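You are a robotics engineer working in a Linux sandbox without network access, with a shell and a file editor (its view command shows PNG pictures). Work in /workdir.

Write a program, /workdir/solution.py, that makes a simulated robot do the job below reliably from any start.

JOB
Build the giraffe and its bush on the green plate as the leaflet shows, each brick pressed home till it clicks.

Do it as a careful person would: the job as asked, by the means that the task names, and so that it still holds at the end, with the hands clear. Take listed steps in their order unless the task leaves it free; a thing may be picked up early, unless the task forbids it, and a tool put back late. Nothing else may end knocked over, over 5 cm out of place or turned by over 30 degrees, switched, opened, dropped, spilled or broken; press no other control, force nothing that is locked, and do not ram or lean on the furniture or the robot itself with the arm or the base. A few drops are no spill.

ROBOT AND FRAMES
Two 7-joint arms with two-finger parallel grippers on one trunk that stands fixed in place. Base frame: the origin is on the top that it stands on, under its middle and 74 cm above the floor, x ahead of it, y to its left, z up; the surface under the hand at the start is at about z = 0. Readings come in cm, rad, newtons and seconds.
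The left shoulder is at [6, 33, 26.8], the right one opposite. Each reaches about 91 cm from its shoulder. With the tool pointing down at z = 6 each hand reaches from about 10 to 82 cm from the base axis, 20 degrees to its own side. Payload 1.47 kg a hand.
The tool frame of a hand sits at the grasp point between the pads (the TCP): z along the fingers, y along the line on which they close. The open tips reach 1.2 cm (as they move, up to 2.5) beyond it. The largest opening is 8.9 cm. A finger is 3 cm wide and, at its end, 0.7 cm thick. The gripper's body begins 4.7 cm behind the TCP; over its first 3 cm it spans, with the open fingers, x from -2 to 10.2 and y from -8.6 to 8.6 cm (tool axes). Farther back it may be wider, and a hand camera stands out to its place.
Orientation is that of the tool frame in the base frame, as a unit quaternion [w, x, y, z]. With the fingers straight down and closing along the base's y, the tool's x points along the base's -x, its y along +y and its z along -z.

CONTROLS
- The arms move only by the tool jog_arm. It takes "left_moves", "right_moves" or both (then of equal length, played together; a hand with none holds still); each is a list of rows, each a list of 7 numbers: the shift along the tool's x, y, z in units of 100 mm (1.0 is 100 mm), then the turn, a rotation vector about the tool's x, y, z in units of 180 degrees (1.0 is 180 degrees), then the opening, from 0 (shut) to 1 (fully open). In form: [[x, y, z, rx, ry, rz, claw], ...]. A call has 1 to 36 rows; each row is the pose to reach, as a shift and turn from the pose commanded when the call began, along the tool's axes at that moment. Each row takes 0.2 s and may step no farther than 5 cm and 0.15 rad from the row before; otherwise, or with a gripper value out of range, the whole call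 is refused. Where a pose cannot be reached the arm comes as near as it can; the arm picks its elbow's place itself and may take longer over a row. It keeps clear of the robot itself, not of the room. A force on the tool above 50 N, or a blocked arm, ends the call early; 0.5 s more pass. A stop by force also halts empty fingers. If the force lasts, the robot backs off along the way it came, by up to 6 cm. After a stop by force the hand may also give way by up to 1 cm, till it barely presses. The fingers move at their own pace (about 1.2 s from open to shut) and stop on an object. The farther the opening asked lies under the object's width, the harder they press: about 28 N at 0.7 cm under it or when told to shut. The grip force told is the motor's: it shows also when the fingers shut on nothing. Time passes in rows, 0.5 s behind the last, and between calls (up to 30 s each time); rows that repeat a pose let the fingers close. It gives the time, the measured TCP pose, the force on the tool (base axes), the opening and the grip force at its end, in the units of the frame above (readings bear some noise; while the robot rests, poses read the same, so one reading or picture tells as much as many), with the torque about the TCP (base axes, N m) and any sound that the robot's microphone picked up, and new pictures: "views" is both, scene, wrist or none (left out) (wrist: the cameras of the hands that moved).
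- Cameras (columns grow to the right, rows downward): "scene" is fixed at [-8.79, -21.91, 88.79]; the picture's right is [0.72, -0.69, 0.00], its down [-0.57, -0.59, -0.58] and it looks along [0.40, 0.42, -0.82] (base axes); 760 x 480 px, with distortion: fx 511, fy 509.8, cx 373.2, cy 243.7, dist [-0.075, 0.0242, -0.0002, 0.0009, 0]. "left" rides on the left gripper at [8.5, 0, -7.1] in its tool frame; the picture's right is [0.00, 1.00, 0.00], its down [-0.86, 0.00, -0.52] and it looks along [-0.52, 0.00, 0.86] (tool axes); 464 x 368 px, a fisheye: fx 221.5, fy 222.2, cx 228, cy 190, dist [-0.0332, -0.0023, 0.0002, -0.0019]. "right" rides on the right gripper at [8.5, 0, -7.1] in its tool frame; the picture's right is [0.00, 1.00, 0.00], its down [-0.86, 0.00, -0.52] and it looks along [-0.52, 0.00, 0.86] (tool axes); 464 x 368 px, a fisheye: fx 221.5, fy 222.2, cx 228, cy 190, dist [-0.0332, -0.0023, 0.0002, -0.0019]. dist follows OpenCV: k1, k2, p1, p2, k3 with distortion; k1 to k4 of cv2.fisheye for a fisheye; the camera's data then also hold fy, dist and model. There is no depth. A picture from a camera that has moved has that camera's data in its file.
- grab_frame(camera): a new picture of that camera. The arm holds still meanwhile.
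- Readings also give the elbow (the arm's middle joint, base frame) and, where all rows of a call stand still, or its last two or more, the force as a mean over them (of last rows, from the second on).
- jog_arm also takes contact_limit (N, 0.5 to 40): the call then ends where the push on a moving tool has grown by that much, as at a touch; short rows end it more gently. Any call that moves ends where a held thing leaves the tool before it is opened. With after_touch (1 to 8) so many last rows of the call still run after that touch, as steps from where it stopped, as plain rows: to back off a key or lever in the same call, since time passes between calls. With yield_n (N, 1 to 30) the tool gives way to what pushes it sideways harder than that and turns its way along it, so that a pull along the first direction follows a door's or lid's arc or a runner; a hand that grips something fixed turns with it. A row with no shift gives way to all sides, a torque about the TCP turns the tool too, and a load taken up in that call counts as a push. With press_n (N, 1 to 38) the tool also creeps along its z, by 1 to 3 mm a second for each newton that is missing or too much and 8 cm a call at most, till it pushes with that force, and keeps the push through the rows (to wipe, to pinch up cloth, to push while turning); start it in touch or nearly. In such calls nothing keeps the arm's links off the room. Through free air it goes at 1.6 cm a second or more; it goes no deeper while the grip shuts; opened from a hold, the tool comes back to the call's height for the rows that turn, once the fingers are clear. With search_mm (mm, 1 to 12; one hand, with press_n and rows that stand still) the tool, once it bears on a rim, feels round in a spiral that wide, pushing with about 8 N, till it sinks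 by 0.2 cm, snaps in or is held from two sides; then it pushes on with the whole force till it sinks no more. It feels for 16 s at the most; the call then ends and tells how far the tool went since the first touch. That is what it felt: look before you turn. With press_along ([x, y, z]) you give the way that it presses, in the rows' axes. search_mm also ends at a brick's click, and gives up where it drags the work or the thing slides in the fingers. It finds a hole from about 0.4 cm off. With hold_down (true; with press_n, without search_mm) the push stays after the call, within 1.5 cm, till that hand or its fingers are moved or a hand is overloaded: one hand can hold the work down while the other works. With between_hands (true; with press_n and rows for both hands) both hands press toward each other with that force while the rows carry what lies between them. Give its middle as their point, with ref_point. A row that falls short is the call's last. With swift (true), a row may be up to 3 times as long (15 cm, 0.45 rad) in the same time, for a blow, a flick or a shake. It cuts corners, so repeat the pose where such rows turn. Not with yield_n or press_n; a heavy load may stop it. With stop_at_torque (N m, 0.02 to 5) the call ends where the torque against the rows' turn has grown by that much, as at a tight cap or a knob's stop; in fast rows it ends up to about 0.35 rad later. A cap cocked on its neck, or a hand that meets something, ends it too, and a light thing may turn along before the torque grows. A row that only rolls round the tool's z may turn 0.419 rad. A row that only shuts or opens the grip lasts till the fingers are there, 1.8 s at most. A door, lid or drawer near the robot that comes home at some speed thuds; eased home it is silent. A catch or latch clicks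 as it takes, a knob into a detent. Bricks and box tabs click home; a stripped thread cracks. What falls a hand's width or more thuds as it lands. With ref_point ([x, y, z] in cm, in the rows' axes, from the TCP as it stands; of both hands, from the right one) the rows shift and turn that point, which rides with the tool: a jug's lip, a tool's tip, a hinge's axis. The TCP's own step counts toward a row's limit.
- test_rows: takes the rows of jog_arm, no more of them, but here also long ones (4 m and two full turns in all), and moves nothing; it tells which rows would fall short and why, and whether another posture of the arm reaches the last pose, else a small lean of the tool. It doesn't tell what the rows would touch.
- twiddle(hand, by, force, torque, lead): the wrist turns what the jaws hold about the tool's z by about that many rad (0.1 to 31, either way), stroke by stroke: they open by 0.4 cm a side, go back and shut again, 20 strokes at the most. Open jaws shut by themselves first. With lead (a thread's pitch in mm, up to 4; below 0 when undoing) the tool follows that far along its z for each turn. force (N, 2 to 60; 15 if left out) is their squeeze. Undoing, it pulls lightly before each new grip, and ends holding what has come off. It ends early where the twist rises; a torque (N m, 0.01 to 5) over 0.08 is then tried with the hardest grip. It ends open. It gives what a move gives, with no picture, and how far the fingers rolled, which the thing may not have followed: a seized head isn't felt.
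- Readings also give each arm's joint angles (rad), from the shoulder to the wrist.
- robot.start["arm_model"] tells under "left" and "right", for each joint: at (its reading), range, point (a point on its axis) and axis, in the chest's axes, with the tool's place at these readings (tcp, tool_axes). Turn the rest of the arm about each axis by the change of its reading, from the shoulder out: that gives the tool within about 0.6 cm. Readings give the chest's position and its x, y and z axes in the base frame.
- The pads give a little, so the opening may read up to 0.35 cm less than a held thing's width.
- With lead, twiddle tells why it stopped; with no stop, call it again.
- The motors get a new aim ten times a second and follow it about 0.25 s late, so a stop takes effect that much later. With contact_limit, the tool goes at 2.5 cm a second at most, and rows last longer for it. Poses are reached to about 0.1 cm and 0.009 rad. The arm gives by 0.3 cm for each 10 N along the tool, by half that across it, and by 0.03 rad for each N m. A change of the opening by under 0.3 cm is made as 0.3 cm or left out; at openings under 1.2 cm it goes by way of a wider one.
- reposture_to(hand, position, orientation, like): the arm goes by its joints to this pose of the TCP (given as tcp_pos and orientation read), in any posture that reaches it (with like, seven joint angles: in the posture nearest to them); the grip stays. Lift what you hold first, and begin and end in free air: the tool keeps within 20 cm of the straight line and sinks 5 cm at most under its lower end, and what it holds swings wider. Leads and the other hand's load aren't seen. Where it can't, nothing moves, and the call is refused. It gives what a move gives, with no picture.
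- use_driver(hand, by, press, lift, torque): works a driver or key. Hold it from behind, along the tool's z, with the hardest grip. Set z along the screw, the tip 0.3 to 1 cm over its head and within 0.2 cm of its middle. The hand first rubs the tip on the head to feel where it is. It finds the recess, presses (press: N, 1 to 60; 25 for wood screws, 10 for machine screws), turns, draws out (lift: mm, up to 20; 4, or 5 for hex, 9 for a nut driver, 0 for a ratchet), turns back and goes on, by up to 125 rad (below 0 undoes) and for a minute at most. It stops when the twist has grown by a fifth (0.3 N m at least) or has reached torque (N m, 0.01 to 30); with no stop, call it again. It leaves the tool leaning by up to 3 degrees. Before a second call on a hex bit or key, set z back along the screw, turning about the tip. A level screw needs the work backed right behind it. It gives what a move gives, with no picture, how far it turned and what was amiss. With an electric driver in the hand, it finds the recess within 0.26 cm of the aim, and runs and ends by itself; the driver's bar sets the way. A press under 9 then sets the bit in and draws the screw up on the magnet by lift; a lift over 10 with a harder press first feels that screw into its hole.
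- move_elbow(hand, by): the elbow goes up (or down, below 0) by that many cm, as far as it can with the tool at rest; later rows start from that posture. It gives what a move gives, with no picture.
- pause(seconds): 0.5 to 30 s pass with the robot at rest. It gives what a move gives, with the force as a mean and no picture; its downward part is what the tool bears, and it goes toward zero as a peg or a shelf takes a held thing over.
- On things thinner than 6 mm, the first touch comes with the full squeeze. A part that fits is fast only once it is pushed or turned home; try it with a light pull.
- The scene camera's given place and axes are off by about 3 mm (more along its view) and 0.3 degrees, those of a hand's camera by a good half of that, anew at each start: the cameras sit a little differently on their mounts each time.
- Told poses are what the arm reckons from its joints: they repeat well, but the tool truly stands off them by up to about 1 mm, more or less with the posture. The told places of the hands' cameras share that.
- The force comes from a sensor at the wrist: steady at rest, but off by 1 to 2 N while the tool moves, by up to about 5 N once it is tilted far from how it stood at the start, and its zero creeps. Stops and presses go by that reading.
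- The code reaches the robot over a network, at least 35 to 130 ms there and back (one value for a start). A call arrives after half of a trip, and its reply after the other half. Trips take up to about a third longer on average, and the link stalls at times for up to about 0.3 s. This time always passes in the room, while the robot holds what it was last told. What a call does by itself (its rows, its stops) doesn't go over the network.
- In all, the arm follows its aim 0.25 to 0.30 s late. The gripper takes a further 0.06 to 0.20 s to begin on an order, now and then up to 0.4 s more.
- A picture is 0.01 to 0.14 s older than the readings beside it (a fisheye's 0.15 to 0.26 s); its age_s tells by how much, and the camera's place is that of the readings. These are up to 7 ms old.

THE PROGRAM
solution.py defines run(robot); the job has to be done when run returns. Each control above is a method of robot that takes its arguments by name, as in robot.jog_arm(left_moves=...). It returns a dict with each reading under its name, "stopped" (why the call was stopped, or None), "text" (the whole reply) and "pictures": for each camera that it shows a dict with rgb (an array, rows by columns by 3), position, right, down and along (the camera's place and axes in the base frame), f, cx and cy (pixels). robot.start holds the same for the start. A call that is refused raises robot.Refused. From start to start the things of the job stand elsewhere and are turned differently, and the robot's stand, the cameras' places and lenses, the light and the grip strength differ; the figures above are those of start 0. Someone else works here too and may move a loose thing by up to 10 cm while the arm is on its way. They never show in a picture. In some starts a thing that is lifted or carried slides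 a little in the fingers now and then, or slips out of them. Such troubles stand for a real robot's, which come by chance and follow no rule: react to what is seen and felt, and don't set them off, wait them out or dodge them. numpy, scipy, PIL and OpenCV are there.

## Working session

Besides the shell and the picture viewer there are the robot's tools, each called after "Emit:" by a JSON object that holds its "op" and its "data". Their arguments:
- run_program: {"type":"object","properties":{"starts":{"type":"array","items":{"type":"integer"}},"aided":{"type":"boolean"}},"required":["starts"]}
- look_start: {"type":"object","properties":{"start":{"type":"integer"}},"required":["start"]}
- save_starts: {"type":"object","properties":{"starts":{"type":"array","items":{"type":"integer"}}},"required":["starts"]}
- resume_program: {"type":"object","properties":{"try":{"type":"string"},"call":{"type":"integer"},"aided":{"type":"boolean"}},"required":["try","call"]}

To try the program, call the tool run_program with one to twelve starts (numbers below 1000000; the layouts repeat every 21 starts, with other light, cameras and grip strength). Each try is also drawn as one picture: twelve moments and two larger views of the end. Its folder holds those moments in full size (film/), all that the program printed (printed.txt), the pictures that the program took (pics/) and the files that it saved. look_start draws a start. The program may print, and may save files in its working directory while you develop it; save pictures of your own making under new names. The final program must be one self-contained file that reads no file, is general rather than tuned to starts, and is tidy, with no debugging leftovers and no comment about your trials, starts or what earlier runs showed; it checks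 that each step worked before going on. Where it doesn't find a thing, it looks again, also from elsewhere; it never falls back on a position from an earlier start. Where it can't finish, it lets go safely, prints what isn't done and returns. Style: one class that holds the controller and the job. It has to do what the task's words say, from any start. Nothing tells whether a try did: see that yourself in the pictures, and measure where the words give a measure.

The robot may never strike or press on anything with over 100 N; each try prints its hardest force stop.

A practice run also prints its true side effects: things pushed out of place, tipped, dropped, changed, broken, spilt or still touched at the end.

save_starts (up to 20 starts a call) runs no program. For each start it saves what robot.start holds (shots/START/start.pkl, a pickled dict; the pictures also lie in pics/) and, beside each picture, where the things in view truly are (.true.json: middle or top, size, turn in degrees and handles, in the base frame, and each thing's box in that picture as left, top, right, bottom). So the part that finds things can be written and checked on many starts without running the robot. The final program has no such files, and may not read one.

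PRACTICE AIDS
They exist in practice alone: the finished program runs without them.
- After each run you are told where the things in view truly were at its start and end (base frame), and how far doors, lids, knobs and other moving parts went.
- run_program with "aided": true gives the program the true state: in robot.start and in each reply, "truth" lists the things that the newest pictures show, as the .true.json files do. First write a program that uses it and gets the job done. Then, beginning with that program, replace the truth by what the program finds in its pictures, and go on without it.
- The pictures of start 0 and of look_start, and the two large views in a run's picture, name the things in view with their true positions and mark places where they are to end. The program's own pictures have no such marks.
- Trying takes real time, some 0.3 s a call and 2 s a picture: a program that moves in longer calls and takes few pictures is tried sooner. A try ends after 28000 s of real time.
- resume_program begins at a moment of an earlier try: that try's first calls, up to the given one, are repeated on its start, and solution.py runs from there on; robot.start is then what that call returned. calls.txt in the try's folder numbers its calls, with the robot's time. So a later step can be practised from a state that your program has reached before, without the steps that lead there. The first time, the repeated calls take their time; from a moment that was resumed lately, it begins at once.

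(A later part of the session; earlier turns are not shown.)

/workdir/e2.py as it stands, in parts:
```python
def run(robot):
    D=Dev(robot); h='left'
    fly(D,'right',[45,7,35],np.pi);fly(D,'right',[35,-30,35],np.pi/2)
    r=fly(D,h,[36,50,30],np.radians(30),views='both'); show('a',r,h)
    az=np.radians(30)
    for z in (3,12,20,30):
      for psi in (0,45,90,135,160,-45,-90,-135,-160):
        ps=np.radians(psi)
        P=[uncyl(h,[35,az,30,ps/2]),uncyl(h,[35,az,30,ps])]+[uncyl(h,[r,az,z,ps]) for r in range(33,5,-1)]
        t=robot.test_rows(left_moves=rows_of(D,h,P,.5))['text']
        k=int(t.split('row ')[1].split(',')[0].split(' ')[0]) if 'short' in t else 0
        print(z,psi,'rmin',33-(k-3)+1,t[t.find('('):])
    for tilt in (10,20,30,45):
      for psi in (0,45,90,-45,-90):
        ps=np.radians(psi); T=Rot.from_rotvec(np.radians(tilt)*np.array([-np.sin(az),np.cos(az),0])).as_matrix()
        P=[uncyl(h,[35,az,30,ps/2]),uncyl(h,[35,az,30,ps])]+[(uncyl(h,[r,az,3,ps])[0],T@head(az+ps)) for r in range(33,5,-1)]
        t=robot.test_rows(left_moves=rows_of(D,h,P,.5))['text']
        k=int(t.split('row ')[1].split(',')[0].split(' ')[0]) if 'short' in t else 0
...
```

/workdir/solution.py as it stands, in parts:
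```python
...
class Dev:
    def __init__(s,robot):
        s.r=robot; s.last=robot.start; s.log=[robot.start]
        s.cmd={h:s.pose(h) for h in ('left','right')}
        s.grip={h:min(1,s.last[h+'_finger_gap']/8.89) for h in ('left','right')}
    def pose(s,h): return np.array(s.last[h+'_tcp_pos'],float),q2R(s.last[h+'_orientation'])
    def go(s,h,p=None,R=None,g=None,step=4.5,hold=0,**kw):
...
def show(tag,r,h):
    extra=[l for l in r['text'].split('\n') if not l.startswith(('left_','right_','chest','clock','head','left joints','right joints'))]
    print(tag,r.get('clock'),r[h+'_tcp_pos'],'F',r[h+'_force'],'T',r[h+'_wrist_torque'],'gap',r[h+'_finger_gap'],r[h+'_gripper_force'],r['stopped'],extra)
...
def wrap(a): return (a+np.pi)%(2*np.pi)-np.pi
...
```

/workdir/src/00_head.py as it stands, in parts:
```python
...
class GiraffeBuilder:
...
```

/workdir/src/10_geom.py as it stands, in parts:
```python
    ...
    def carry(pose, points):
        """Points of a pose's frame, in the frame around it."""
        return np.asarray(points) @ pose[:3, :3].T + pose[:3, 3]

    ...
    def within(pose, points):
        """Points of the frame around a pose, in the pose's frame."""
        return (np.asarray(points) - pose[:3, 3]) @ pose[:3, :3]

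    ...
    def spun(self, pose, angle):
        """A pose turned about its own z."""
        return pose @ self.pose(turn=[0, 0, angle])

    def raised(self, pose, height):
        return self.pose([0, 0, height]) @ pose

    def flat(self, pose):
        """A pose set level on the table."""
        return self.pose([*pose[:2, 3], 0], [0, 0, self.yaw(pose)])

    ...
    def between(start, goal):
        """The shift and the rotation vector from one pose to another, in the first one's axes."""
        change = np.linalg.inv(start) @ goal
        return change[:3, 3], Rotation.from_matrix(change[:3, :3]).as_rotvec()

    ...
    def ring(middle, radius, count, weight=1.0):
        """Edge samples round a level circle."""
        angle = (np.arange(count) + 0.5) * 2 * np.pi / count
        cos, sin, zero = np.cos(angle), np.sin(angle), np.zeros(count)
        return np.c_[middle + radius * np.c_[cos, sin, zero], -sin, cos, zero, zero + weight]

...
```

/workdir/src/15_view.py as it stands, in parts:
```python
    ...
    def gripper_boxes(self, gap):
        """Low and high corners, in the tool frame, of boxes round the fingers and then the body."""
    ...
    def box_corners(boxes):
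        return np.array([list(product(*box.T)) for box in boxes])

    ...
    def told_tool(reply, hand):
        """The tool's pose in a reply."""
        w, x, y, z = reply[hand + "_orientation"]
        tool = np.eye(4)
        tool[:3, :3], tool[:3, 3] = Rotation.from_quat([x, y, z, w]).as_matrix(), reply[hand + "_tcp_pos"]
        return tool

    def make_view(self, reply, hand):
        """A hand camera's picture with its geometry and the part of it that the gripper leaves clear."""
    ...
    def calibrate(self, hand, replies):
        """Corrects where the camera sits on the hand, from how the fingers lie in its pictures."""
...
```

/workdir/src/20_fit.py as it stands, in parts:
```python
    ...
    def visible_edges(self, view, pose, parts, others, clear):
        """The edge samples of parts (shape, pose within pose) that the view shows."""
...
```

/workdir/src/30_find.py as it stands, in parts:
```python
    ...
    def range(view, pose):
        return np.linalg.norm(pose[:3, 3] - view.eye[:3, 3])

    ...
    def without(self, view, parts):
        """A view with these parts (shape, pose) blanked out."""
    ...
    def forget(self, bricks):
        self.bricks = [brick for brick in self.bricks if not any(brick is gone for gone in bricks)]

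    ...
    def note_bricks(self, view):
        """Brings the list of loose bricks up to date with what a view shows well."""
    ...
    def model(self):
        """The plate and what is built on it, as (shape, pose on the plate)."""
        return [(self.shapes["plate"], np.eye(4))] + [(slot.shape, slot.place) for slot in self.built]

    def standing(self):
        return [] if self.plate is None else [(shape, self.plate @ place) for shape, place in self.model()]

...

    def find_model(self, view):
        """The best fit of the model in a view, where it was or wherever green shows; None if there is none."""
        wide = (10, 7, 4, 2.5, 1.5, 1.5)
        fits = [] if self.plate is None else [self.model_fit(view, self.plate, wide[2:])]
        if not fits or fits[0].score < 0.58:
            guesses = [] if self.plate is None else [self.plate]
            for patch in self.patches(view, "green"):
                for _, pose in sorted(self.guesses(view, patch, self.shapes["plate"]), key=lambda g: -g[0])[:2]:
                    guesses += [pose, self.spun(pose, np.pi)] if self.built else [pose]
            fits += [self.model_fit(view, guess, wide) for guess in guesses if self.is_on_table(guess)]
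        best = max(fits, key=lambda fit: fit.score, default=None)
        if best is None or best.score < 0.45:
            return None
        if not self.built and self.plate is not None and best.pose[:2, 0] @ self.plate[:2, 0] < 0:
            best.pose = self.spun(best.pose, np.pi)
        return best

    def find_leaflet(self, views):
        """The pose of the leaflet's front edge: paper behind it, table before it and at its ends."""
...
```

View /workdir/v/a.png

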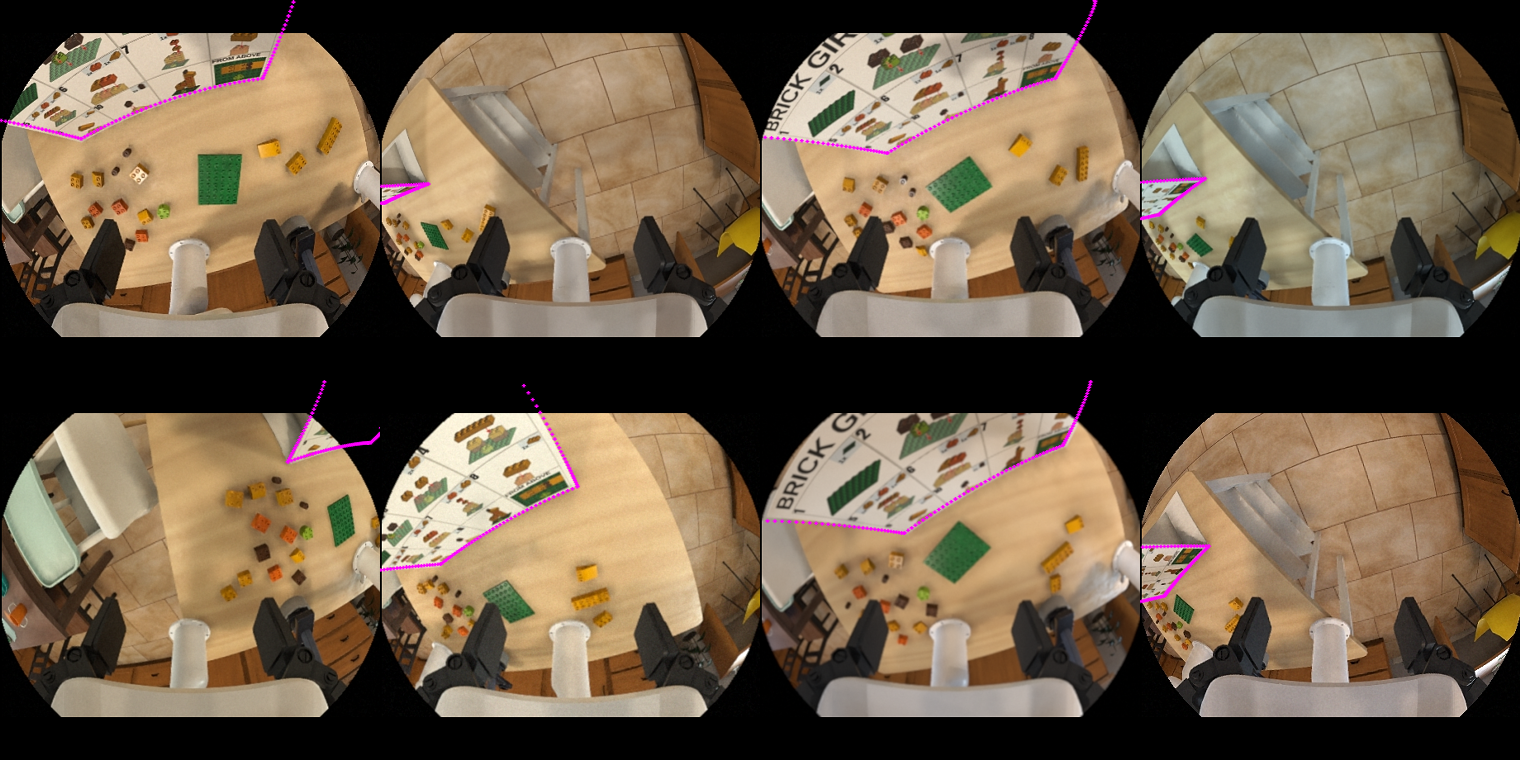

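```bash
cd /workdir && cat > src/40_motion.py <<'E'

    # ------------------------------------------------------------------ moving

    def tool(self, hand=None):
        return self.told_tool(self.reply, hand or self.hand)

    def attitude(self, heading, pitch=0.0):
        """Fingers down and the camera's side toward heading; pitch swings the fingers that way."""
        return self.pose(turn=[0, 0, heading]) @ self.pose(turn=[np.pi, 0, 0]) @ self.pose(turn=[0, pitch, 0])

    def stance(self, hand, pose):
        """A tool pose as seen from its shoulder: radius, bearing, height, twist of the wrist, pitch."""
        x, y, z = pose[:3, 3] - SHOULDERS[hand]
        bearing, heading = np.arctan2(y, x), np.arctan2(pose[0, 1], -pose[1, 1])
        return np.array([np.hypot(x, y), bearing, z, self.wrap(heading - bearing), np.arctan2(pose[2, 0], -pose[2, 2])])

    def stance_pose(self, hand, stance):
        radius, bearing, height, twist, pitch = stance
        place = SHOULDERS[hand] + [radius * np.cos(bearing), radius * np.sin(bearing), height]
        return self.pose(place) @ self.attitude(bearing + twist, pitch)

    def present_stance(self, hand):
        """The hand's stance, with the twist counted the way round that the wrist has turned."""
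        stance, wrist = self.stance(hand, self.tool(hand)), SIDES[hand] * self.reply[hand + "_joint angles"][6]
        stance[3] = wrist + self.wrap(stance[3] - wrist)
        return stance

    def sweep(self, hand, stances):
        """Poses, a row apart, that lead through these stances."""
        poses = []
        for a, b in zip(stances, stances[1:]):
            radius, bearing, height, twist, pitch = b - a
            count = int(np.ceil(max(np.linalg.norm([radius, height, bearing * max(a[0], b[0])]) / 3.5,
                                    np.hypot(bearing + twist, pitch) / 0.13) - 0.02))
            poses += [self.stance_pose(hand, a + (b - a) * step / count) for step in range(1, count + 1)]
        return poses or [self.stance_pose(hand, stances[-1])]

    def straight(self, start, goal, step=2.0):
        """Poses, a row apart, along a straight way."""
        shift, turn = self.between(start, goal)
        count = int(max(np.linalg.norm(shift) / step, np.linalg.norm(turn) / 0.1)) + 1
        return [start @ self.pose(shift * row / count, turn * row / count) for row in range(1, count + 1)]

    def rows(self, hand, poses):
        tool, claw = self.tool(hand), min(1.0, self.gaps[hand] / FULL_GAP)
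        return [[*map(float, np.r_[shift / 10, turn / np.pi]), float(claw)]
                for shift, turn in (self.between(tool, pose) for pose in poses)]

    def jog(self, hand, poses, **options):
        self.reply = self.robot.jog_arm(**{hand + "_moves": self.rows(hand, poses)}, **options)
        return self.reply

    def move(self, hand, poses, picture=False, **options):
        """Moves through poses and checks that the hand got there with what it holds."""
        poses = list(poses) + [poses[-1]] * 2 * picture
        for first in range(0, len(poses), 36):
            part = poses[first:first + 36]
            if picture and first + 36 >= len(poses):
                options["views"] = "wrist"
            self.jog(hand, part, **options)
            self.check_hold()
            shift, turn = self.between(self.tool(hand), part[-1])
            if self.reply["stopped"] or np.linalg.norm(shift) > 0.7 or np.linalg.norm(turn) > 0.06:
                raise RuntimeError(f"the {hand} hand did not get through: {self.reply['stopped'] or 'out of reach'}")

    def check_hold(self):
        if self.held and self.reply[self.hand + "_finger_gap"] < 2 * self.held.shape.half[1] - 0.6:
            self.held = None
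            raise RuntimeError("the brick has slipped out of the fingers")

    def set_gap(self, gap):
        self.gaps[self.hand] = gap
        return self.jog(self.hand, [self.tool()] * 2)[self.hand + "_finger_gap"]

    def view(self, hand):
        """What the hand's camera shows now."""
        if hand not in self.reply.get("pictures", {}):
            self.reply = {**self.reply, **self.robot.grab_frame(camera=hand)}
        return self.make_view(self.reply, hand)

    def obstacles(self, but=None):
        """Points on all that a hand has to keep clear of."""
        things = self.standing() + [(brick.shape, brick.pose) for brick in self.bricks if brick is not but]
        points = [self.carry(pose, shape.skin) for shape, pose in things]
        for foot, radius in ((SHOULDERS["left"], 4.8), (SHOULDERS["right"], 4.8), (np.zeros(3), 5.5)):
            points += [self.ring(foot + [0, 0, z], radius if z > 1 else 6.3, 24)[:, :3] for z in range(1, 30, 2)]
        if self.leaflet is not None:
            ridge = [LEAFLET_RIDGE, 0, LEAFLET_HEIGHT]
            profile = np.vstack([np.linspace([-0.5, 0, 0], ridge, 20), np.linspace(ridge, [LEAFLET_DEPTH, 0, 0], 12)])
            across = np.linspace([0, -LEAFLET_WIDTH / 2 - 0.5, 0], [0, LEAFLET_WIDTH / 2 + 0.5, 0], 22)
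            points.append(self.carry(self.leaflet, (profile[:, None] + across).reshape(-1, 3)))
        return np.vstack(points)

    def hand_boxes(self, gap, load=None):
        """The gripper's boxes, its body with a margin, and a box round the brick that it carries."""
        boxes = self.gripper_boxes(gap)
        boxes[4:] += [[-0.4] * 3, [0.4] * 3]
        if load is not None:
            corners = self.carry(load.pose, load.shape.corners)
            boxes = np.vstack([boxes, [[corners.min(0), corners.max(0)]]])
        return boxes

    def clearance(self, poses, boxes, points):
        """How near the hand comes, at any of these poses, to the points or the table."""
        least, corners = 3.0, self.box_corners(boxes).reshape(-1, 3)
        low, high = corners.min(0) - least, corners.max(0) + least
        for pose in poses:
            local = self.within(pose, points)
            local = local[((local > low) & (local < high)).all(1)][:, None]
            apart = np.linalg.norm(np.maximum(np.maximum(boxes[:, 0] - local, local - boxes[:, 1]), 0), axis=2)
            least = min(apart.min(initial=least), self.carry(pose, corners)[:, 2].min())
            if least <= 0:
                break
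        return least

    def reaches(self, hand, poses):
        """Whether the arm can follow these poses from where it is."""
        rows = self.rows(hand, poses[::-1][::len(poses) // 36 + 1][::-1])
        try:
            return "fall short" not in self.robot.test_rows(**{hand + "_moves": rows})["text"]
        except self.robot.Refused:
            return False

    def route(self, hand, goal, gap, load=None, then=()):
        """The lowest free way to goal after which the arm also reaches then; None if there is none."""
        start, end = self.present_stance(hand), self.stance(hand, goal)
        points, boxes = self.obstacles(), self.hand_boxes(gap, load)
        at_goal = self.clearance([goal], boxes, points)
        needed = max(0.05, min(1.5, at_goal - 0.2, self.clearance([self.tool(hand)], boxes, points) - 0.2))
        ways = [[start, end]] if np.linalg.norm(self.between(self.tool(hand), goal)[0]) < 3 else []
        for height in np.r_[np.arange(max(start[2], end[2]), 33, 3.5), 36.0]:
            for inner, outer in ((24, 58), (17, 66), (34, 34)):
                ways.append([start, *([np.clip(radius, inner, outer), bearing, height, twist, pitch]
                                      for radius, bearing, _, twist, pitch in (start, end)), end])
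        tested = set()
        for way in ways if at_goal > 0 else []:
            way = np.array(way)
            poses, radii = self.sweep(hand, way), (len(way), *way[:, 0].round())
            if radii not in tested and self.clearance(poses, boxes, points) >= needed:
                tested.add(radii)
                poses[-1] = goal
                if self.reaches(hand, poses + list(then)):
                    return poses
        return None

    def travel(self, hand, goal, picture=True):
        poses = self.route(hand, goal, max(self.gaps[hand], self.reply[hand + "_finger_gap"]), self.held)
        if poses is None:
            raise RuntimeError(f"the {hand} hand finds no free way")
        self.move(hand, poses, picture)

    def straighten_elbow(self):
        if abs(self.reply[self.hand + "_joint angles"][2]) > 0.35:
            self.reply = self.robot.move_elbow(hand=self.hand, by=30)

    def parking(self, hand):
        return self.stance_pose(hand, [36, 1.4 * SIDES[hand], 36, 0, 0])

    def use(self, hand):
        """Makes this the hand at work, with the other one out of its way."""
        if self.hand not in (None, hand):
            self.travel(self.hand, self.parking(self.hand), picture=False)
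        self.hand = hand
E
cat > src/50_plan.py <<'E'

    # ---------------------------------------------------------------- planning

    def grasp_pose(self, brick, heading, pitch, shift, width):
        """The tool pose with the pads on a brick that stands on the table, shifted along heading."""
        height = 0.7 * np.cos(pitch) + max(0.62, 0.3 + 1.6 * abs(np.sin(pitch)))
        middle = brick.pose[:3, 3] + [shift * np.cos(heading), shift * np.sin(heading), height]
        return self.pose(middle) @ self.attitude(heading, pitch) @ self.pose([0, 0, 0.7 - self.tip(width)])

    def square_headings(self, brick):
        """The headings at which the pads lie flat on a brick's sides."""
        count = 24 if brick.shape.name == "1x1 round" else max(2, brick.shape.twins)
        return self.yaw(brick.pose) + np.arange(count) * 2 * np.pi / count

    def strain(self, hand, pose):
        """What a pose costs the arm; infinite where it is plainly out of reach."""
        radius, bearing, _, twist, pitch = self.stance(hand, pose)
        wrist = radius - 27 * np.sin(pitch) * np.cos(twist)
        if abs(twist) > MAX_TWIST or abs(bearing) > 1.75 or not 16 < wrist < 71.5:
            return np.inf
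        return 0.6 * abs(twist) + 1.5 * max(0, 21 - wrist) + 0.4 * max(0, wrist - 52) + 8 * max(0, abs(twist) - 2.5)

    def effort(self, hand, pose):
        """What it costs to bring a hand to a pose."""
        if hand != self.hand:
            return 9.0
        start, end = self.present_stance(hand), self.stance(hand, pose)
        apart = np.hypot(*(self.tool()[:2, 3] - pose[:2, 3]))
        return 0.05 * apart + 0.6 * abs(end[3] - start[3]) + 3 * (apart > 3 or abs(end[3] - start[3]) > 0.3)

    def grasp(self, hand, brick, heading, pitch=0.0, shift=0.0):
        """A way to take a brick, with its cost; None if the hand has no room for it."""
        width = 2 * brick.shape.half[1]
        pose = self.grasp_pose(brick, heading, pitch, shift, width)
        strain = self.strain(hand, pose)
        if strain == np.inf:
            return None
        own = self.within(pose, self.carry(brick.pose, brick.shape.skin))
        span, points = 2 * np.abs(own[np.abs(own[:, 0]) < 2.2, 1]).max(), self.obstacles(but=brick)
        for slack, cost in ((1.5, 0), (1.0, 1), (0.6, 3)):
            gap = min(span + slack, FULL_GAP)
            room = self.clearance([pose, self.raised(pose, 1.5), self.raised(pose, 4)], self.hand_boxes(gap), points)
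            if room > 0.17:
                cost += strain + self.effort(hand, pose) + 6 * max(0, 0.6 - room)
                return Record(hand=hand, brick=brick, pose=pose, gap=gap, cost=cost)
        return None

    def support(self, slot):
        """The middle of the studs that bear a slot's brick, on the plate."""
        studs = np.vstack([self.carry(place, shape.studs) for shape, place in self.model()])
        local = self.within(slot.place, studs)
        return studs[(np.abs(local[:, :2]) < slot.shape.half).all(1) & (np.abs(local[:, 2]) < 1)].mean(0)

    def seats(self, hand, slot, hold):
        """The costs and tool poses that bring a brick held like that into a slot, the best first."""
        points, boxes = self.obstacles(), self.hand_boxes(2 * slot.shape.half[1] + 0.7)
        seats, support = [], self.carry(self.plate, self.support(slot))
        for twin in range(slot.shape.twins):
            place = self.spun(slot.place, twin * 2 * np.pi / slot.shape.twins)
            seat = self.plate @ place @ np.linalg.inv(hold)
            cost = self.strain(hand, seat) + 3 * np.hypot(*(seat[:3, 3] - support)[:2])
            if cost < np.inf and self.clearance([self.raised(seat, z) for z in (0.3, 2, PLACE_HOVER)], boxes, points) > 0.2:
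                turn = abs(self.stance(hand, seat)[3] - self.present_stance(hand)[3])
                seats.append(Record(cost=cost + 0.3 * turn, tool=seat, place=place))
        return sorted(seats, key=lambda seat: seat.cost)

    def direct_grasps(self, slot, bricks):
        """The grasps from which a brick can go straight into the slot."""
        for hand, brick in product(SIDES, bricks):
            for heading, shift in product(self.square_headings(brick), (0, -0.7, 0.7)):
                if shift and brick.shape.half[0] > 1 and brick.shape.name != "2x3":
                    continue
                grasp = self.grasp(hand, brick, heading, shift=shift)
                if grasp:
                    upright = brick.pose
                    if len(brick.shape.studs) == 1:
                        upright = self.spun(upright, heading - self.yaw(upright))
                    grasp.hold = np.linalg.inv(grasp.pose) @ upright
                    for seat in self.seats(hand, slot, grasp.hold):
                        yield Record(**{**vars(grasp), "cost": grasp.cost + seat.cost, "seat": seat.tool})

    def rough_grasps(self, bricks):
        """The grasps, also leaning or askew, that serve to set a brick down somewhere handier."""
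        for hand, brick in product(SIDES, bricks):
            square, bearing = self.square_headings(brick)[::6 if len(brick.shape.studs) == 1 else 1], \
                self.stance(hand, brick.pose)[1]
            for heading in [*square, *(bearing + np.radians([0, -20, 20, -40, 40]))]:
                askew = 0 if brick.shape.form == "round" else np.abs(self.wrap(square - heading)).min()
                for pitch in np.radians([0, -15, -25, -35, 20]):
                    grasp = self.grasp(hand, brick, heading, pitch)
                    if grasp:
                        grasp.cost += 6 * abs(pitch) + 7 * askew + 10 * (askew > 0.9)
                        grasp.hold, grasp.seat = np.linalg.inv(grasp.pose) @ brick.pose, None
                        yield grasp

    def first_feasible(self, grasps, limit):
        """The cheapest grasp that its arm can carry out, with the way to it."""
        for grasp in sorted(grasps, key=lambda grasp: grasp.cost)[:limit]:
            self.use(grasp.hand)
            grasp.way = self.route(grasp.hand, self.raised(grasp.pose, PICK_HOVER), grasp.gap, then=[grasp.pose])
            if grasp.way and (grasp.seat is None or self.route(
                    grasp.hand, self.raised(grasp.seat, PLACE_HOVER), 3.2, then=[grasp.seat])):
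                return grasp
        return None

    def plan_grasp(self, slot, bricks):
        """How to get one of these bricks: directly, by way of a better place, or after moving a neighbour."""
        direct = list(self.direct_grasps(slot, bricks))
        neighbours = [other for other in self.bricks if all(other is not brick for brick in bricks)
                      and any(np.linalg.norm(other.pose[:3, 3] - brick.pose[:3, 3]) < 8 for brick in bricks)]
        return (self.first_feasible([grasp for grasp in direct if grasp.cost < 22], 5)
                or self.first_feasible(self.rough_grasps(bricks), 14)
                or self.first_feasible([grasp for grasp in direct if grasp.cost >= 22], 5)
                or self.first_feasible(self.rough_grasps(neighbours), 8))

    def free_spots(self):
        """Tool poses that set the held brick down with room round it, the handiest first."""
        points, outline = self.obstacles(), cv2.convexHull(np.float32(self.table))
        size, spots = np.linalg.norm(self.held.shape.half), []
        for place in product(np.arange(8, 50, 1.5), np.arange(-60, 60, 1.5)):
            if cv2.pointPolygonTest(outline, place, True) > -1:
                apart = np.linalg.norm(points[:, :2] - place, axis=1) - size
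                room = (apart - 5 * (points[:, 2] > 3)).min()
                radius = min(np.linalg.norm(place - shoulder[:2]) for shoulder in SHOULDERS.values())
                if room > 0.8 and radius > 21:
                    spots.append((0.06 * np.linalg.norm(place - self.tool()[:2, 3]) + 2 * max(0, 3 - room)
                                  + 0.5 * max(0, 25 - radius), place))
        pitch = np.arctan2(*(self.held.pose[[0, 2], 2] * [1, -1]))
        for _, place in sorted(spots)[:40]:
            bearing = self.stance(self.hand, self.pose([*place, 0]))[1]
            for twist in (0, 0.8, -0.8):
                tool = self.attitude(bearing + twist, pitch)
                tool[:3, 3] = [*place, 0.05] - self.carry(tool, self.held.pose[:3, 3])
                if self.strain(self.hand, tool) < 6 and self.clearance(
                        [tool], self.hand_boxes(self.reply[self.hand + "_finger_gap"] + 1.5), points) > 0.25:
                    yield tool
E
cat > src/60_job.py <<'E'

    # ----------------------------------------------------------------- looking

    def look(self):
        """Takes in the working hand's picture; gives the view and the model's fit in it."""
        view = self.view(self.hand)
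        load = [(self.held.shape, view.tool @ self.held.pose)] if self.held else []
        scene = self.without(view, load)
        fit = self.find_model(scene)
        if fit and (self.plate is None or self.range(view, fit.pose) < 1.5 * view.eye[2, 3] + 4):
            self.plate = self.flat(fit.pose)
        if not self.held:
            self.note_bricks(scene)
        return view, fit

    def survey(self, radius=36.0):
        """Looks over the whole table with both hands, finds all things anew and parks the hands."""
        replies = []
        for hand in sorted(SIDES, key=lambda hand: SIDES[hand] * self.tool(hand)[1, 3]):
            self.gaps[hand] = FULL_GAP
            stance = self.present_stance(hand)
            for bearing in (-1.0, -0.4, 0.3, 1.0):
                goal = np.array([radius, bearing * SIDES[hand], SURVEY_HEIGHT, 0, 0])
                risen = np.r_[stance[:2], max(stance[2], SURVEY_HEIGHT), stance[3:]]
                self.move(hand, self.sweep(hand, [stance, risen, goal]), picture=True)
                replies.append((hand, self.reply))
                stance = self.present_stance(hand)
            self.move(hand, self.straight(self.tool(hand), self.parking(hand), 3.5))
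            if self.leaflet is None:
                self.calibrate(hand, [reply for _, reply in replies[-4:]])
        views = [self.make_view(reply, hand) for hand, reply in replies]
        self.hand, self.bricks, self.leaflet = None, [], self.find_leaflet(views)
        fits = [(fit.score - 0.01 * self.range(view, fit.pose), fit.pose)
                for view, fit in zip(views, map(self.find_model, views)) if fit]
        if not fits or self.leaflet is None:
            raise RuntimeError("the plate or the leaflet is not to be seen")
        self.plate = self.flat(max(fits, key=lambda fit: fit[0])[1])
        if not self.built:
            self.plate = max(self.plate, self.spun(self.plate, np.pi), key=lambda plate: min(
                np.linalg.norm(self.carry(plate, [3.2, 1.6, 0]) - shoulder) for shoulder in SHOULDERS.values()))
        for view in views:
            self.note_bricks(view)
        places = [brick.pose[:2, 3] for brick in self.bricks if brick.seen > 1]
        self.table = np.vstack([self.table, *places, self.carry(self.plate, self.shapes["plate"].corners)[:, :2]])

    def look_at(self, place, heights):
        """Looks at a place from the first of these heights to which a hand finds a way."""
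        hands = sorted(SIDES, key=lambda hand: abs(np.linalg.norm(place - SHOULDERS[hand]) - 25) + 30 * (hand != self.hand))
        for hand, height, twist in product([self.hand] if self.held else hands, heights, (0, 1.2, -1.2)):
            radius, bearing = self.stance(hand, self.pose(place))[:2]
            goal = self.stance_pose(hand, [np.clip(radius, 21, 62), bearing, height, twist, 0])
            self.use(hand)
            way = self.route(hand, goal, max(self.gaps[hand], self.reply[hand + "_finger_gap"]), self.held)
            if way:
                self.move(hand, way, picture=True)
                return self.look()
        raise RuntimeError("no hand finds a way to look there")

    def find_bricks(self, slot):
        """The loose bricks for a slot; looks closer at doubtful ones and then everywhere while there is none."""
        visited, radii = [], [30.0, 44.0]
        while True:
            alike = [brick for brick in self.bricks if brick.colour == slot.colour]
            fitting = [brick for brick in alike if brick.shape is slot.shape and brick.seen > 1]
            doubtful = [brick for brick in alike if (brick.range > 27 or brick.seen < 2)
                        and all(np.linalg.norm(brick.pose[:3, 3] - place) > 2 for place in visited)]
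            if fitting:
                return fitting
            if doubtful:
                brick = min(doubtful, key=lambda brick: brick.merit - (brick.shape is slot.shape))
                visited.append(brick.pose[:3, 3])
                self.look_at(brick.pose[:3, 3], (12, 20, 30) if brick.seen > 1 else (30,))
            elif radii:
                self.survey(radii.pop(0))
                visited = []
            else:
                raise LookupError(f"no {slot.colour} {slot.shape.name} brick is to be found")

    def fit_held(self, view):
        """Measures how the brick sits in the fingers."""
        shape, last = self.held.shape, self.held.pose
        frame, turn = self.pose(last[:3, 3]), self.pose(-last[:3, 3]) @ last
        spin = 0.1 if shape.name == "2x2 round" else 2e-3

        def fit_from(shift, pitch, spread, reaches):
            return self.fit(view, view.tool @ frame @ self.pose(shift, [0, pitch, 0]),
                            lambda pose: self.visible_edges(view, pose, [(shape, turn)], [], view.clear), spread, reaches)

        best = fit_from([0, 0, 0], 0, [0.2, 0.03, 0.04, 2e-3, 4e-3, spin], (5, 3, 2, 1.5, 1.5))
        if best.score < 0.7:
            for x, z, pitch in product((-0.3, 0, 0.3), (-0.3, 0.1, 0.5), (-0.15, 0, 0.15)):
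                slid = fit_from([x, 0, z], pitch, [0.4, 0.03, 0.4, 2e-3, 0.15, spin], (5, 3, 2, 1.5, 1.5))
                slid.score -= 0.07
                best = max(best, slid, key=lambda fit: fit.score)
        self.held.score = best.score
        if best.score < 0.3:
            raise RuntimeError("the brick sits badly in the fingers")
        self.held.pose = np.linalg.inv(view.tool) @ best.pose @ turn

    # ------------------------------------------------------ taking and placing

    def fetch(self, slot):
        """Gets a brick for the slot into a hand, held so that it can go there."""
        for _ in range(16):
            grasp = self.plan_grasp(slot, self.find_bricks(slot))
            if grasp is None:
                raise RuntimeError(f"no hand can get at a {slot.colour} {slot.shape.name} brick")
            self.gaps[self.hand] = grasp.gap
            hover = self.raised(grasp.pose, PICK_HOVER)
            shift, turn = self.between(self.tool(), hover)
            if np.linalg.norm(shift) > 2.5 or np.linalg.norm(turn) > 0.3 or grasp.brick.clock < self.reply["clock"]:
                self.move(self.hand, grasp.way, picture=True)
                self.straighten_elbow()
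                self.look()
                if any(brick is grasp.brick for brick in self.bricks):
                    grasp.brick.seen = 1
                continue
            self.take(grasp)
            if grasp.seat is not None:
                return
            self.set_down()
        raise RuntimeError(f"no {slot.colour} {slot.shape.name} brick could be taken")

    def take(self, grasp):
        above = self.raised(grasp.pose, 2.4)
        self.move(self.hand, self.straight(self.tool(), above) + [above])
        self.move(self.hand, self.straight(self.tool(), grasp.pose, 0.5), contact_limit=8)
        gap, width = self.set_gap(0), 2 * grasp.brick.shape.half[1]
        self.forget([grasp.brick])
        if gap < width - 0.4 or (gap > width + 0.12 and grasp.seat is not None):
            self.let_go(grasp.gap)
            self.look()
            raise RuntimeError("the fingers did not close on the brick's sides")
        hold = np.linalg.inv(self.tool()) @ grasp.pose @ grasp.hold
        if grasp.seat is not None:
            hold = self.pose([hold[0, 3], 0, hold[2, 3]], Rotation.from_matrix(grasp.hold[:3, :3]).as_rotvec())
        self.held = Record(colour=grasp.brick.colour, shape=grasp.brick.shape, pose=hold)
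        self.move(self.hand, self.straight(self.tool(), self.raised(self.tool(), PICK_HOVER)))

    def let_go(self, gap, rise=PICK_HOVER):
        """Opens the fingers and rises, ending with a picture."""
        self.held = None
        self.set_gap(min(gap, FULL_GAP))
        self.move(self.hand, self.straight(self.tool(), self.raised(self.tool(), rise), 1.5), picture=True)

    def set_down(self):
        """Stands the held brick on a free spot."""
        gap = self.reply[self.hand + "_finger_gap"]
        for _, spot in zip(range(10), self.free_spots()):
            way = self.route(self.hand, self.raised(spot, PICK_HOVER), gap, self.held, then=[spot])
            if way:
                self.move(self.hand, way + self.straight(way[-1], self.raised(spot, 1.5)))
                self.jog(self.hand, self.straight(self.tool(), self.raised(spot, -0.15), 0.15), contact_limit=4)
                self.bricks.append(Record(colour=self.held.colour, shape=self.held.shape, merit=0, seen=2, range=99,
                                          pose=self.flat(spot @ self.held.pose), clock=-1))
                self.let_go(gap + 1.5)
                self.look()
                return
        raise RuntimeError("there is no free spot to set the brick down")

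    def aim(self, place):
        """The tool pose that seats the held brick at a place on the plate, from one picture of both."""
        self.fit_held(self.view(self.hand))
        view, fit = self.look()
        if fit is None:
            return None
        return self.pose(self.carry(fit.pose, place[:3, 3]), [0, 0, self.yaw(fit.pose @ place)]) @ np.linalg.inv(self.held.pose)

    def hover_over(self, slot):
        """Brings the held brick over its slot, wherever the plate is now; gives the place and the seat."""
        for _ in range(5):
            for seat in self.seats(self.hand, slot, self.held.pose):
                way = self.route(self.hand, self.raised(seat.tool, PLACE_HOVER), 2 * slot.shape.half[1], self.held, [seat.tool])
                if way:
                    break
            else:
                raise RuntimeError("the brick cannot go to its place as it is held")
            self.move(self.hand, way, picture=True)
            tool = self.aim(seat.place)
            if tool is None:
                if self.look_at(self.plate[:3, 3], (SURVEY_HEIGHT,))[1] is None:
                    break
            elif np.linalg.norm(tool[:3, 3] - seat.tool[:3, 3]) < 1.2:
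                return seat.place, tool
        raise RuntimeError("the plate is not where it was")

    def aside(self, slot):
        """A small shift away from the bricks that stand beside a slot."""
        away = np.zeros(3)
        for other in self.built:
            apart = slot.place[:3, 3] - other.place[:3, 3]
            if abs(apart[2]) < 0.5 and np.linalg.norm(apart) < 2.1 * slot.shape.half[0]:
                away += apart / np.linalg.norm(apart)
        return self.pose(self.plate[:3, :3] @ away * 0.25)

    def line_up(self, place, seat):
        """Corrects by sight, just over the studs, till the brick stands true over its place."""
        for _ in range(4):
            self.move(self.hand, self.straight(self.tool(), self.raised(seat, PLACE_NEAR), 0.5), picture=True)
            last, seat = seat, self.aim(place)
            shift, turn = self.between(last, last if seat is None else seat)
            if seat is None or np.linalg.norm(shift) > 0.8:
                break
            if np.linalg.norm(shift[:2]) < 0.1 and np.linalg.norm(turn) < 0.015:
                return seat
        raise RuntimeError("the brick does not come to stand over its place")

    def press(self, seat, force):
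        """Presses down toward a pose with up to that force and eases off again; tells whether it clicked."""
        ready, deep = self.raised(seat, PLACE_NEAR - 0.1), self.raised(seat, -ARM_GIVE * force - 0.3)
        poses = self.straight(self.tool(), ready, 0.5) + [ready] + self.straight(ready, deep, 0.085)
        clicked = "click" in self.jog(self.hand, poses, contact_limit=force)["text"]
        self.pressed = self.reply
        clicked |= "click" in self.jog(self.hand, [self.raised(self.tool(), 0.0)])["text"]
        return clicked

    def place(self, slot):
        """Presses the held brick home in its slot."""
        place, seat = self.hover_over(slot)
        aside = self.aside(slot)
        above, near = aside @ self.raised(seat, PLACE_HOVER - 0.5), aside @ self.raised(seat, PLACE_NEAR)
        self.move(self.hand, self.straight(self.tool(), above, 1) + self.straight(above, near, 1))
        for attempt in range(4):
            seat = self.line_up(place, seat)
            if self.press(seat, 20):
                self.built.append(slot)
                self.let_go(2 * slot.shape.half[1] + 0.8, PLACE_HOVER + 1)
                self.look()
                return
            self.view(self.hand)
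        raise RuntimeError("the brick does not click home")

    def run(self):
        self.survey()
        for slot in self.slots:
            self.fetch(slot)
            self.place(slot)
        self.travel(self.hand, self.parking(self.hand), picture=False)


def run(robot):
    GiraffeBuilder(robot).run()
E
cat > dev_tail.py <<'E'


# ======================= development instrumentation =======================
import pickle, time, traceback
np.set_printoptions(precision=2, suppress=True, linewidth=200)
_LOG = []; _OUT = []
def _say(*a): _OUT.append(' '.join(str(x) for x in a))
class _Robot:
    def __init__(s, r): s.r = r; s.start = r.start; s.Refused = r.Refused; s.n = 0; s.B = None
    def __getattr__(s, name):
        def call(**kw):
            s.n += 1
            try: out = getattr(s.r, name)(**kw)
            except s.r.Refused as e: _say('  REFUSED', name, e); raise
            B = s.B
            if name == 'test_rows':
                if 'fall short' in out['text']: _say('  test:', out['text'][:150].replace('\n', ' | '))
                return out
            _LOG.append(dict(out, n=s.n, call=name, state=dict(hand=B.hand, plate=B.plate, built=len(B.built), leaflet=B.leaflet,
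                        held=B.held and (B.held.colour, B.held.shape.name, B.held.pose), mounts={h: m.copy() for h, m in B.mounts.items()},
                        bricks=[dict(vars(b), shape=b.shape.name) for b in B.bricks])))
            extra = [l for l in out['text'].split('\n') if not l.startswith(('left_', 'right_', 'chest', 'clock', 'head', 'left joints', 'right joints')) and 'picture' not in l]
            h = B.hand or 'left'
            if out.get('stopped') or any('heard' in l for l in extra): _say(f'  #{s.n} t{out["clock"]}', out.get('stopped') and out['stopped'][:110], [l for l in extra if 'heard' in l], np.array(out[h+'_tcp_pos']), 'F', out[h+'_force'], 'gap', out[h+'_finger_gap'])
            return out
        return call
def _wrap(name, before=None, after=None):
    f = getattr(GiraffeBuilder, name, None)
    if f is None: return
    def g(self, *a, **k):
        if before: _say(before(self, *a, **k))
        try: r = f(self, *a, **k)
        except (RuntimeError, LookupError) as e:
            if not getattr(e, 'said', 0): e.said = 1; _say(f'!! #{self.robot.n} {name}: {e!r}')
            raise
        if after:
            t = after(self, r, *a, **k)
            if t: _say(t)
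        return r
    setattr(GiraffeBuilder, name, g)
def _st(B, h, p): s = B.stance(h, p); return f'r{s[0]:.0f} psi{np.degrees(s[3]):.0f} p{np.degrees(s[4]):.0f}'
def _aim(B, r, place):
    if r is None: return '  aim: no model'
    sh, tu = B.between(B.tool(), r)
    return f'  #{B.robot.n} aim {sh} {np.degrees(tu)} held {B.held.pose[:3,3]} {getattr(B, "_sc", None)}'
def _fit(B, r, *a): B._sc = (round(float(getattr(B.held, 'score', 0)), 2), r and round(float(r.score), 2))
_wrap('find_model', after=_fit)
_wrap('survey', after=lambda B, r, *a: f'#{B.robot.n} survey plate {B.plate[:2,3]} {np.degrees(B.yaw(B.plate)):.0f} leaflet {B.leaflet[:2,3]} ' + str(sorted((b.colour[0]+b.shape.name+('?' if b.seen < 2 else '')) for b in B.bricks)))
_wrap('fetch', before=lambda B, s: f'#{B.robot.n} t{B.reply["clock"]} cpu{time.process_time():.0f} STEP {len(B.built)} {s.colour} {s.shape.name}')
_wrap('plan_grasp', after=lambda B, g, *a: g and f'  #{B.robot.n} plan {g.hand} {g.brick.shape.name} {g.brick.pose[:2,3]} m{g.brick.merit:.2f} rg{g.brick.range:.0f} {_st(B, g.hand, g.pose)} gap{g.gap:.1f} cost{g.cost:.1f} ' + ('ROUGH' if g.seat is None else _st(B, g.hand, g.seat)))
_wrap('aim', after=_aim)
_wrap('press', after=lambda B, r, seat, force, *a, **k: f'  #{B.robot.n} press {force} -> {r} F {B.reply[B.hand+"_force"]} off {B.between(seat, B.tool())[0]}')
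_wrap('look_at', before=lambda B, p, h: f'  #{B.robot.n} look_at {p} {h}')
for _n in ('take', 'set_down', 'place', 'hover_over', 'line_up', 'travel', 'move', 'find_bricks'): _wrap(_n)
_wrap('set_down', before=lambda B, *a: f'  #{B.robot.n} set_down')
def run(robot):
    R = _Robot(robot); B = R.B = GiraffeBuilder(R)
    try: B.run()
    except Exception: _say(traceback.format_exc()[-900:])
    _say(f'END built {len(B.built)} calls {R.n} t {B.reply["clock"]} cpu {time.process_time():.0f}')
    print(_OUT[-1], 'setbacks', sum(l.startswith('!!') for l in _OUT))
    open('trace.txt', 'w').write('\n'.join(_OUT) + '\n'); pickle.dump(_LOG, open('log.pkl', 'wb'))
E
cat > mk.sh <<'E'
cat src/[0-7]*.py > final.py
if [ "$1" = final ]; then cp final.py solution.py; else cat final.py dev_tail.py > solution.py; fi
python -c "import solution" && wc -l final.py
E
sh mk.sh; python - <<'E'
import pickle
L=pickle.load(open('/workdir/runs/007_start1/log.pkl','rb'))
print([k for k in L[3] if k not in('pictures','truth','text')])
for r in L:
    if 'heard' in r['text']: print(r['text']); break
E
grep -n "grab_frame\|move_elbow" e*.py | head
```

```text
1129 final.py
['stopped', 'clock', 'left_tcp_pos', 'left_orientation', 'left_force', 'left_mean force', 'left_wrist_torque', 'left_finger_gap', 'left_gripper_force', 'left_joint angles', 'left_elbow', 'right_tcp_pos', 'right_orientation', 'right_force', 'right_mean force', 'right_wrist_torque', 'right_finger_gap', 'right_gripper_force', 'right_joint angles', 'right_elbow', "left joints allow a turn about the tool's z of", 'chest position', 'chest axes', 'head pan, tilt']
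clock: 28.4
left_tcp_pos: [22.12, 14.46, 3.7]
left_orientation: [0.0, 0.99, 0.138, -0.004]
left_force: [0.1, 0.0, -0.2]
left_mean force: [-0.68, 0.45, 8.24]
left_wrist_torque: [0.0, -0.02, 0.01]
left_finger_gap: 3.15
left_gripper_force: 27.6
left_joint angles: [0.232, -0.407, 0.805, 3.002, 0.625, 0.52, 0.712]
left_elbow: [-2.91, 31.21, 55.21]
right_tcp_pos: [35.01, -29.99, 34.94]
right_orientation: [0.0, 0.707, 0.708, -0.003]
right_force: [-0.2, -0.3, -0.2]
right_mean force: [-0.21, -0.23, -0.04]
right_wrist_torque: [0.04, -0.02, 0.01]
right_finger_gap: 8.89
right_gripper_force: 0.0
right_joint angles: [0.314, -0.635, -0.143, 2.246, -0.087, 1.531, -1.368]
right_elbow: [-6.31, -37.81, 53.5]
left joints allow a turn about the tool's z of: [4.887, -0.175]
the left tool went since the first touch: [-0.14, 0.27, -0.27]
chest position: [-0.01, 0.01, 26.8]
chest axes: [[1.0, 0.0, 0.0], [0.0, 1.0, 0.0], [0.0, 0.0, 1.0]]
head pan, tilt: [0.199, 1.07]
heard: click
stopped in row 4 (left hand): it sank and bears again, or is held from two sides; the commanded pose is now the measured one
```

Emit:
{"op": "run_program", "data": {"starts": [5], "aided": true}}

```text
start 5: the program ran to its end; ended at 95 s after 64 calls; force stops 0; side effects: none; picture: runs/009_start5/film.png
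truly, at the start (base frame, cm): green base plate middle [25.5, 16.5, 0.5], turned -23.0 degrees; brown two-by-two brick middle [16.6, 48.5, 1.2], turned -51.0 degrees; brown two-by-two brick middle [21.3, 57.4, 1.2], turned -71.0 degrees; light green round brick middle [23.6, 31.8, 1.2], turned 176.0 degrees; yellow two-by-two brick middle [35.1, 31.8, 1.2], turned -160.0 degrees; yellow two-by-two brick middle [41.3, 48.8, 1.2], turned 137.0 degrees; yellow two-by-six brick middle [26.2, -15.0, 1.2], turned -48.0 degrees; yellow two-by-two sloped brick middle [38.7, 42.6, 1.2], turned 55.0 degrees; orange two-by-two brick middle [31.6, 49.6, 1.2], turned -173.0 degrees; yellow two-by-two brick middle [22.1, 51.1, 1.2], turned -97.0 degrees; yellow two-by-two sloped brick middle [24.0, 37.3, 1.2], turned 6.0 degrees; orange two-by-two brick middle [29.5, 41.9, 1.2], turned -87.0 degrees; yellow two-by-two brick middle [28.9, 56.0, 1.2], turned 164.0 degrees; orange two-by-two brick middle [18.4, 42.1, 1.2], turned 68.0 degrees; yellow two-by-three brick middle [22.6, -2.9, 1.2], turned -63.0 degrees; yellow two-by-three sloped brick middle [28.7, 3.3, 1.2], turned 89.0 degrees
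truly, at the end (base frame, cm): green base plate middle [25.4, 16.8, 0.5], turned -23.0 degrees; brown two-by-two brick middle [16.6, 48.5, 1.2], turned -51.0 degrees; brown two-by-two brick middle [21.3, 57.4, 1.2], turned -71.0 degrees; light green round brick middle [24.2, 13.8, 1.8], turned -113.0 degrees; yellow two-by-two brick middle [35.1, 31.8, 1.2], turned -160.0 degrees; yellow two-by-two brick middle [41.3, 48.8, 1.2], turned 137.0 degrees; yellow two-by-six brick middle [26.2, -15.0, 1.2], turned -48.0 degrees; yellow two-by-two sloped brick middle [38.7, 42.6, 1.2], turned 55.0 degrees; orange two-by-two brick middle [31.6, 49.6, 1.2], turned -173.0 degrees; yellow two-by-two brick middle [22.1, 51.1, 1.2], turned -97.0 degrees; yellow two-by-two sloped brick middle [24.0, 37.3, 1.2], turned 6.0 degrees; orange two-by-two brick middle [29.5, 41.9, 1.2], turned -87.0 degrees; yellow two-by-two brick middle [28.9, 56.0, 1.2], turned 164.0 degrees; orange two-by-two brick middle [18.4, 42.1, 1.2], turned 68.0 degrees; yellow two-by-three brick middle [22.6, -2.9, 1.2], turned -63.0 degrees; yellow two-by-three sloped brick middle [28.7, 3.3, 1.2], turned 89.0 degrees
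END built 1 calls 64 t 95.3 cpu 10 setbacks 1
```

```bash
cd /workdir && cat runs/009_start5/trace.txt
```

```text
#10 survey plate [25.46 16.52] -23 leaflet [46.5 20. ] ['b1x1 round', 'b1x1 round?', 'b2x2', 'b2x2', 'l2x2 round', 'o2x2', 'o2x2', 'o2x2', 'y2x2', 'y2x2', 'y2x2', 'y2x2', 'y2x2 slope', 'y2x2 slope', 'y2x3', 'y2x3 slope', 'y2x6']
#10 t32.3 cpu7 STEP 0 lime 2x2 round
  test: right hand would fall short: row 24, 25, 26, 27, 28 (row 24: the arm would meet the other arm; short by 2.7 cm and 0.035 rad; another posture of the a
  test: right hand would fall short: row 25, 26, 27, 28, 29, 30, 31 (row 25: the arm is stretched; short by 5.6 cm and 0.087 rad; another posture of the arm r
  test: right hand would fall short: row 17, 18, 19, 20, 21 (row 17: the arm would meet the other arm; short by 1.1 cm and 0.0 rad; another posture of the arm
  test: right hand would fall short: row 19, 20, 21, 22, 23, 24, 25, 26, 27, 28, 29, 30, 31 (row 19: joint 7 at its end (1 is at the shoulder); short by 1.3 c
  test: right hand would fall short: row 25, 26, 27, 28 (row 25: the arm would meet the other arm; short by 6.0 cm and 0.0 rad; no clear posture reaches the l
  test: right hand would fall short: row 25, 26, 27, 29, 30, 31 (row 25: the arm is stretched; short by 4.5 cm and 0.052 rad; no clear posture reaches the las
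  test: right hand would fall short: row 19, 20, 21 (row 19: the arm would meet the other arm; short by 5.0 cm and 0.0 rad; no clear posture reaches the last 
  test: left hand would fall short: row 21, 22, 23, 24 (row 21: the arm would meet the robot's body; short by 5.1 cm and 0.0 rad; another posture of the arm r
  test: left hand would fall short: row 22, 23, 24, 25 (row 22: the arm would meet the robot's body; short by 4.0 cm and 0.0 rad; another posture of the arm r
  test: left hand would fall short: row 25 (row 25: the arm would meet the robot's body; short by 2.0 cm and 0.0 rad; another posture of the arm reaches the l
  test: left hand would fall short: row 25 (row 25: the arm would meet the robot's body; short by 2.0 cm and 0.0 rad; another posture of the arm reaches the l
  test: left hand would fall short: row 26 (row 26: the arm would meet the robot's body; short by 2.0 cm and 0.0 rad; another posture of the arm reaches the l
  #26 plan left 2x2 round [23.63 31.99] m1.99 rg48 r18 psi0 p0 gap4.2 cost12.7 ROUGH
  test: left hand would fall short: row 31 (row 31: the arm would meet the robot's body; short by 3.0 cm and 0.0 rad; another posture of the arm reaches the l
  test: left hand would fall short: row 29 (row 29: the arm would meet the robot's body; short by 2.8 cm and 0.0 rad; another posture of the arm reaches the l
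  test: left hand would fall short: row 18 (row 18: the arm would meet the robot's body; short by 2.3 cm and 0.0 rad; another posture of the arm reaches the l
  test: left hand would fall short: row 31 (row 31: the arm would meet the robot's body; short by 3.0 cm and 0.0 rad; another posture of the arm reaches the l
  test: left hand would fall short: row 29 (row 29: the arm would meet the robot's body; short by 2.8 cm and 0.0 rad; another posture of the arm reaches the l
  test: left hand would fall short: row 18 (row 18: the arm would meet the robot's body; short by 2.3 cm and 0.0 rad; another posture of the arm reaches the l
  test: left hand would fall short: row 31 (row 31: the arm would meet the robot's body; short by 3.0 cm and 0.0 rad; another posture of the arm reaches the l
  test: left hand would fall short: row 29 (row 29: the arm would meet the robot's body; short by 2.8 cm and 0.0 rad; another posture of the arm reaches the l
  test: left hand would fall short: row 18 (row 18: the arm would meet the robot's body; short by 2.3 cm and 0.0 rad; another posture of the arm reaches the l
  test: right hand would fall short: row 16, 17, 18, 19, 20, 21, 22, 23, 24, 25 (row 16: joint 7 at its end (1 is at the shoulder); short by 1.1 cm and 1.082 
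  test: right hand would fall short: row 13, 14, 15, 16, 17, 18, 19, 20, 21, 22 (row 13: the arm would meet the robot's body; short by 0.6 cm and 0.611 rad; a
  test: right hand would fall short: row 19, 20, 21, 22, 23, 24, 25, 26, 27, 28, 29, 30, 31 (row 19: joint 7 at its end (1 is at the shoulder); short by 1.4 c
  #48 plan right 2x2 round [23.65 31.89] m2.10 rg18 r67 psi0 p0 gap4.7 cost15.6 ROUGH
  #52 plan right 2x2 round [23.65 31.86] m2.02 rg19 r67 psi12 p0 gap4.7 cost9.1 r50 psi88 p0
  #58 aim [0.03 0.09 4.14] [-0.11  0.03 -0.64] held [-0.13 -0.    3.08] (0.68, 0.71)
  #60 aim [ 0.02 -0.03  0.8 ] [-0.11  0.05  0.26] held [-0.13 -0.    3.08] (0.72, 0.68)
  #61 t90.7 None ['heard: click'] [24.13 13.83  3.73] F [-1.2, -4.2, 15.4] gap 3.17
  #62 press 20 -> True F [-1.2, -4.2, 15.4] off [0.09 0.17 0.06]
!! #64 move: RuntimeError('the right hand did not get through: out of reach')
 "solution.py", line 1124, in run
    self.place(slot)
    ~~~~~~~~~~^^^^^^
  File "solution.py", line 1161, in g
    try: r = f(self, *a, **k)
             ~^^^^^^^^^^^^^^^
  File "solution.py", line 1114, in place
    self.let_go(2 * slot.shape.half[1] + 0.8, PLACE_HOVER + 1)
    ~~~~~~~~~~~^^^^^^^^^^^^^^^^^^^^^^^^^^^^^^^^^^^^^^^^^^^^^^^
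  File "solution.py", line 1031, in let_go
    self.move(self.hand, self.straight(self.tool(), self.raised(self.tool(), rise), 1.5), picture=True)
    ~~~~~~~~~^^^^^^^^^^^^^^^^^^^^^^^^^^^^^^^^^^^^^^^^^^^^^^^^^^^^^^^^^^^^^^^^^^^^^^^^^^^^^^^^^^^^^^^^^^
  File "solution.py", line 1161, in g
    try: r = f(self, *a, **k)
             ~^^^^^^^^^^^^^^^
  File "solution.py", line 652, in move
    raise RuntimeError(f"the {hand} hand did not get through: {self.reply['stopped'] or 'out of reach'}")
RuntimeError: the right hand did not get through: out of reach

END built 1 calls 64 t 95.3 cpu 10
```

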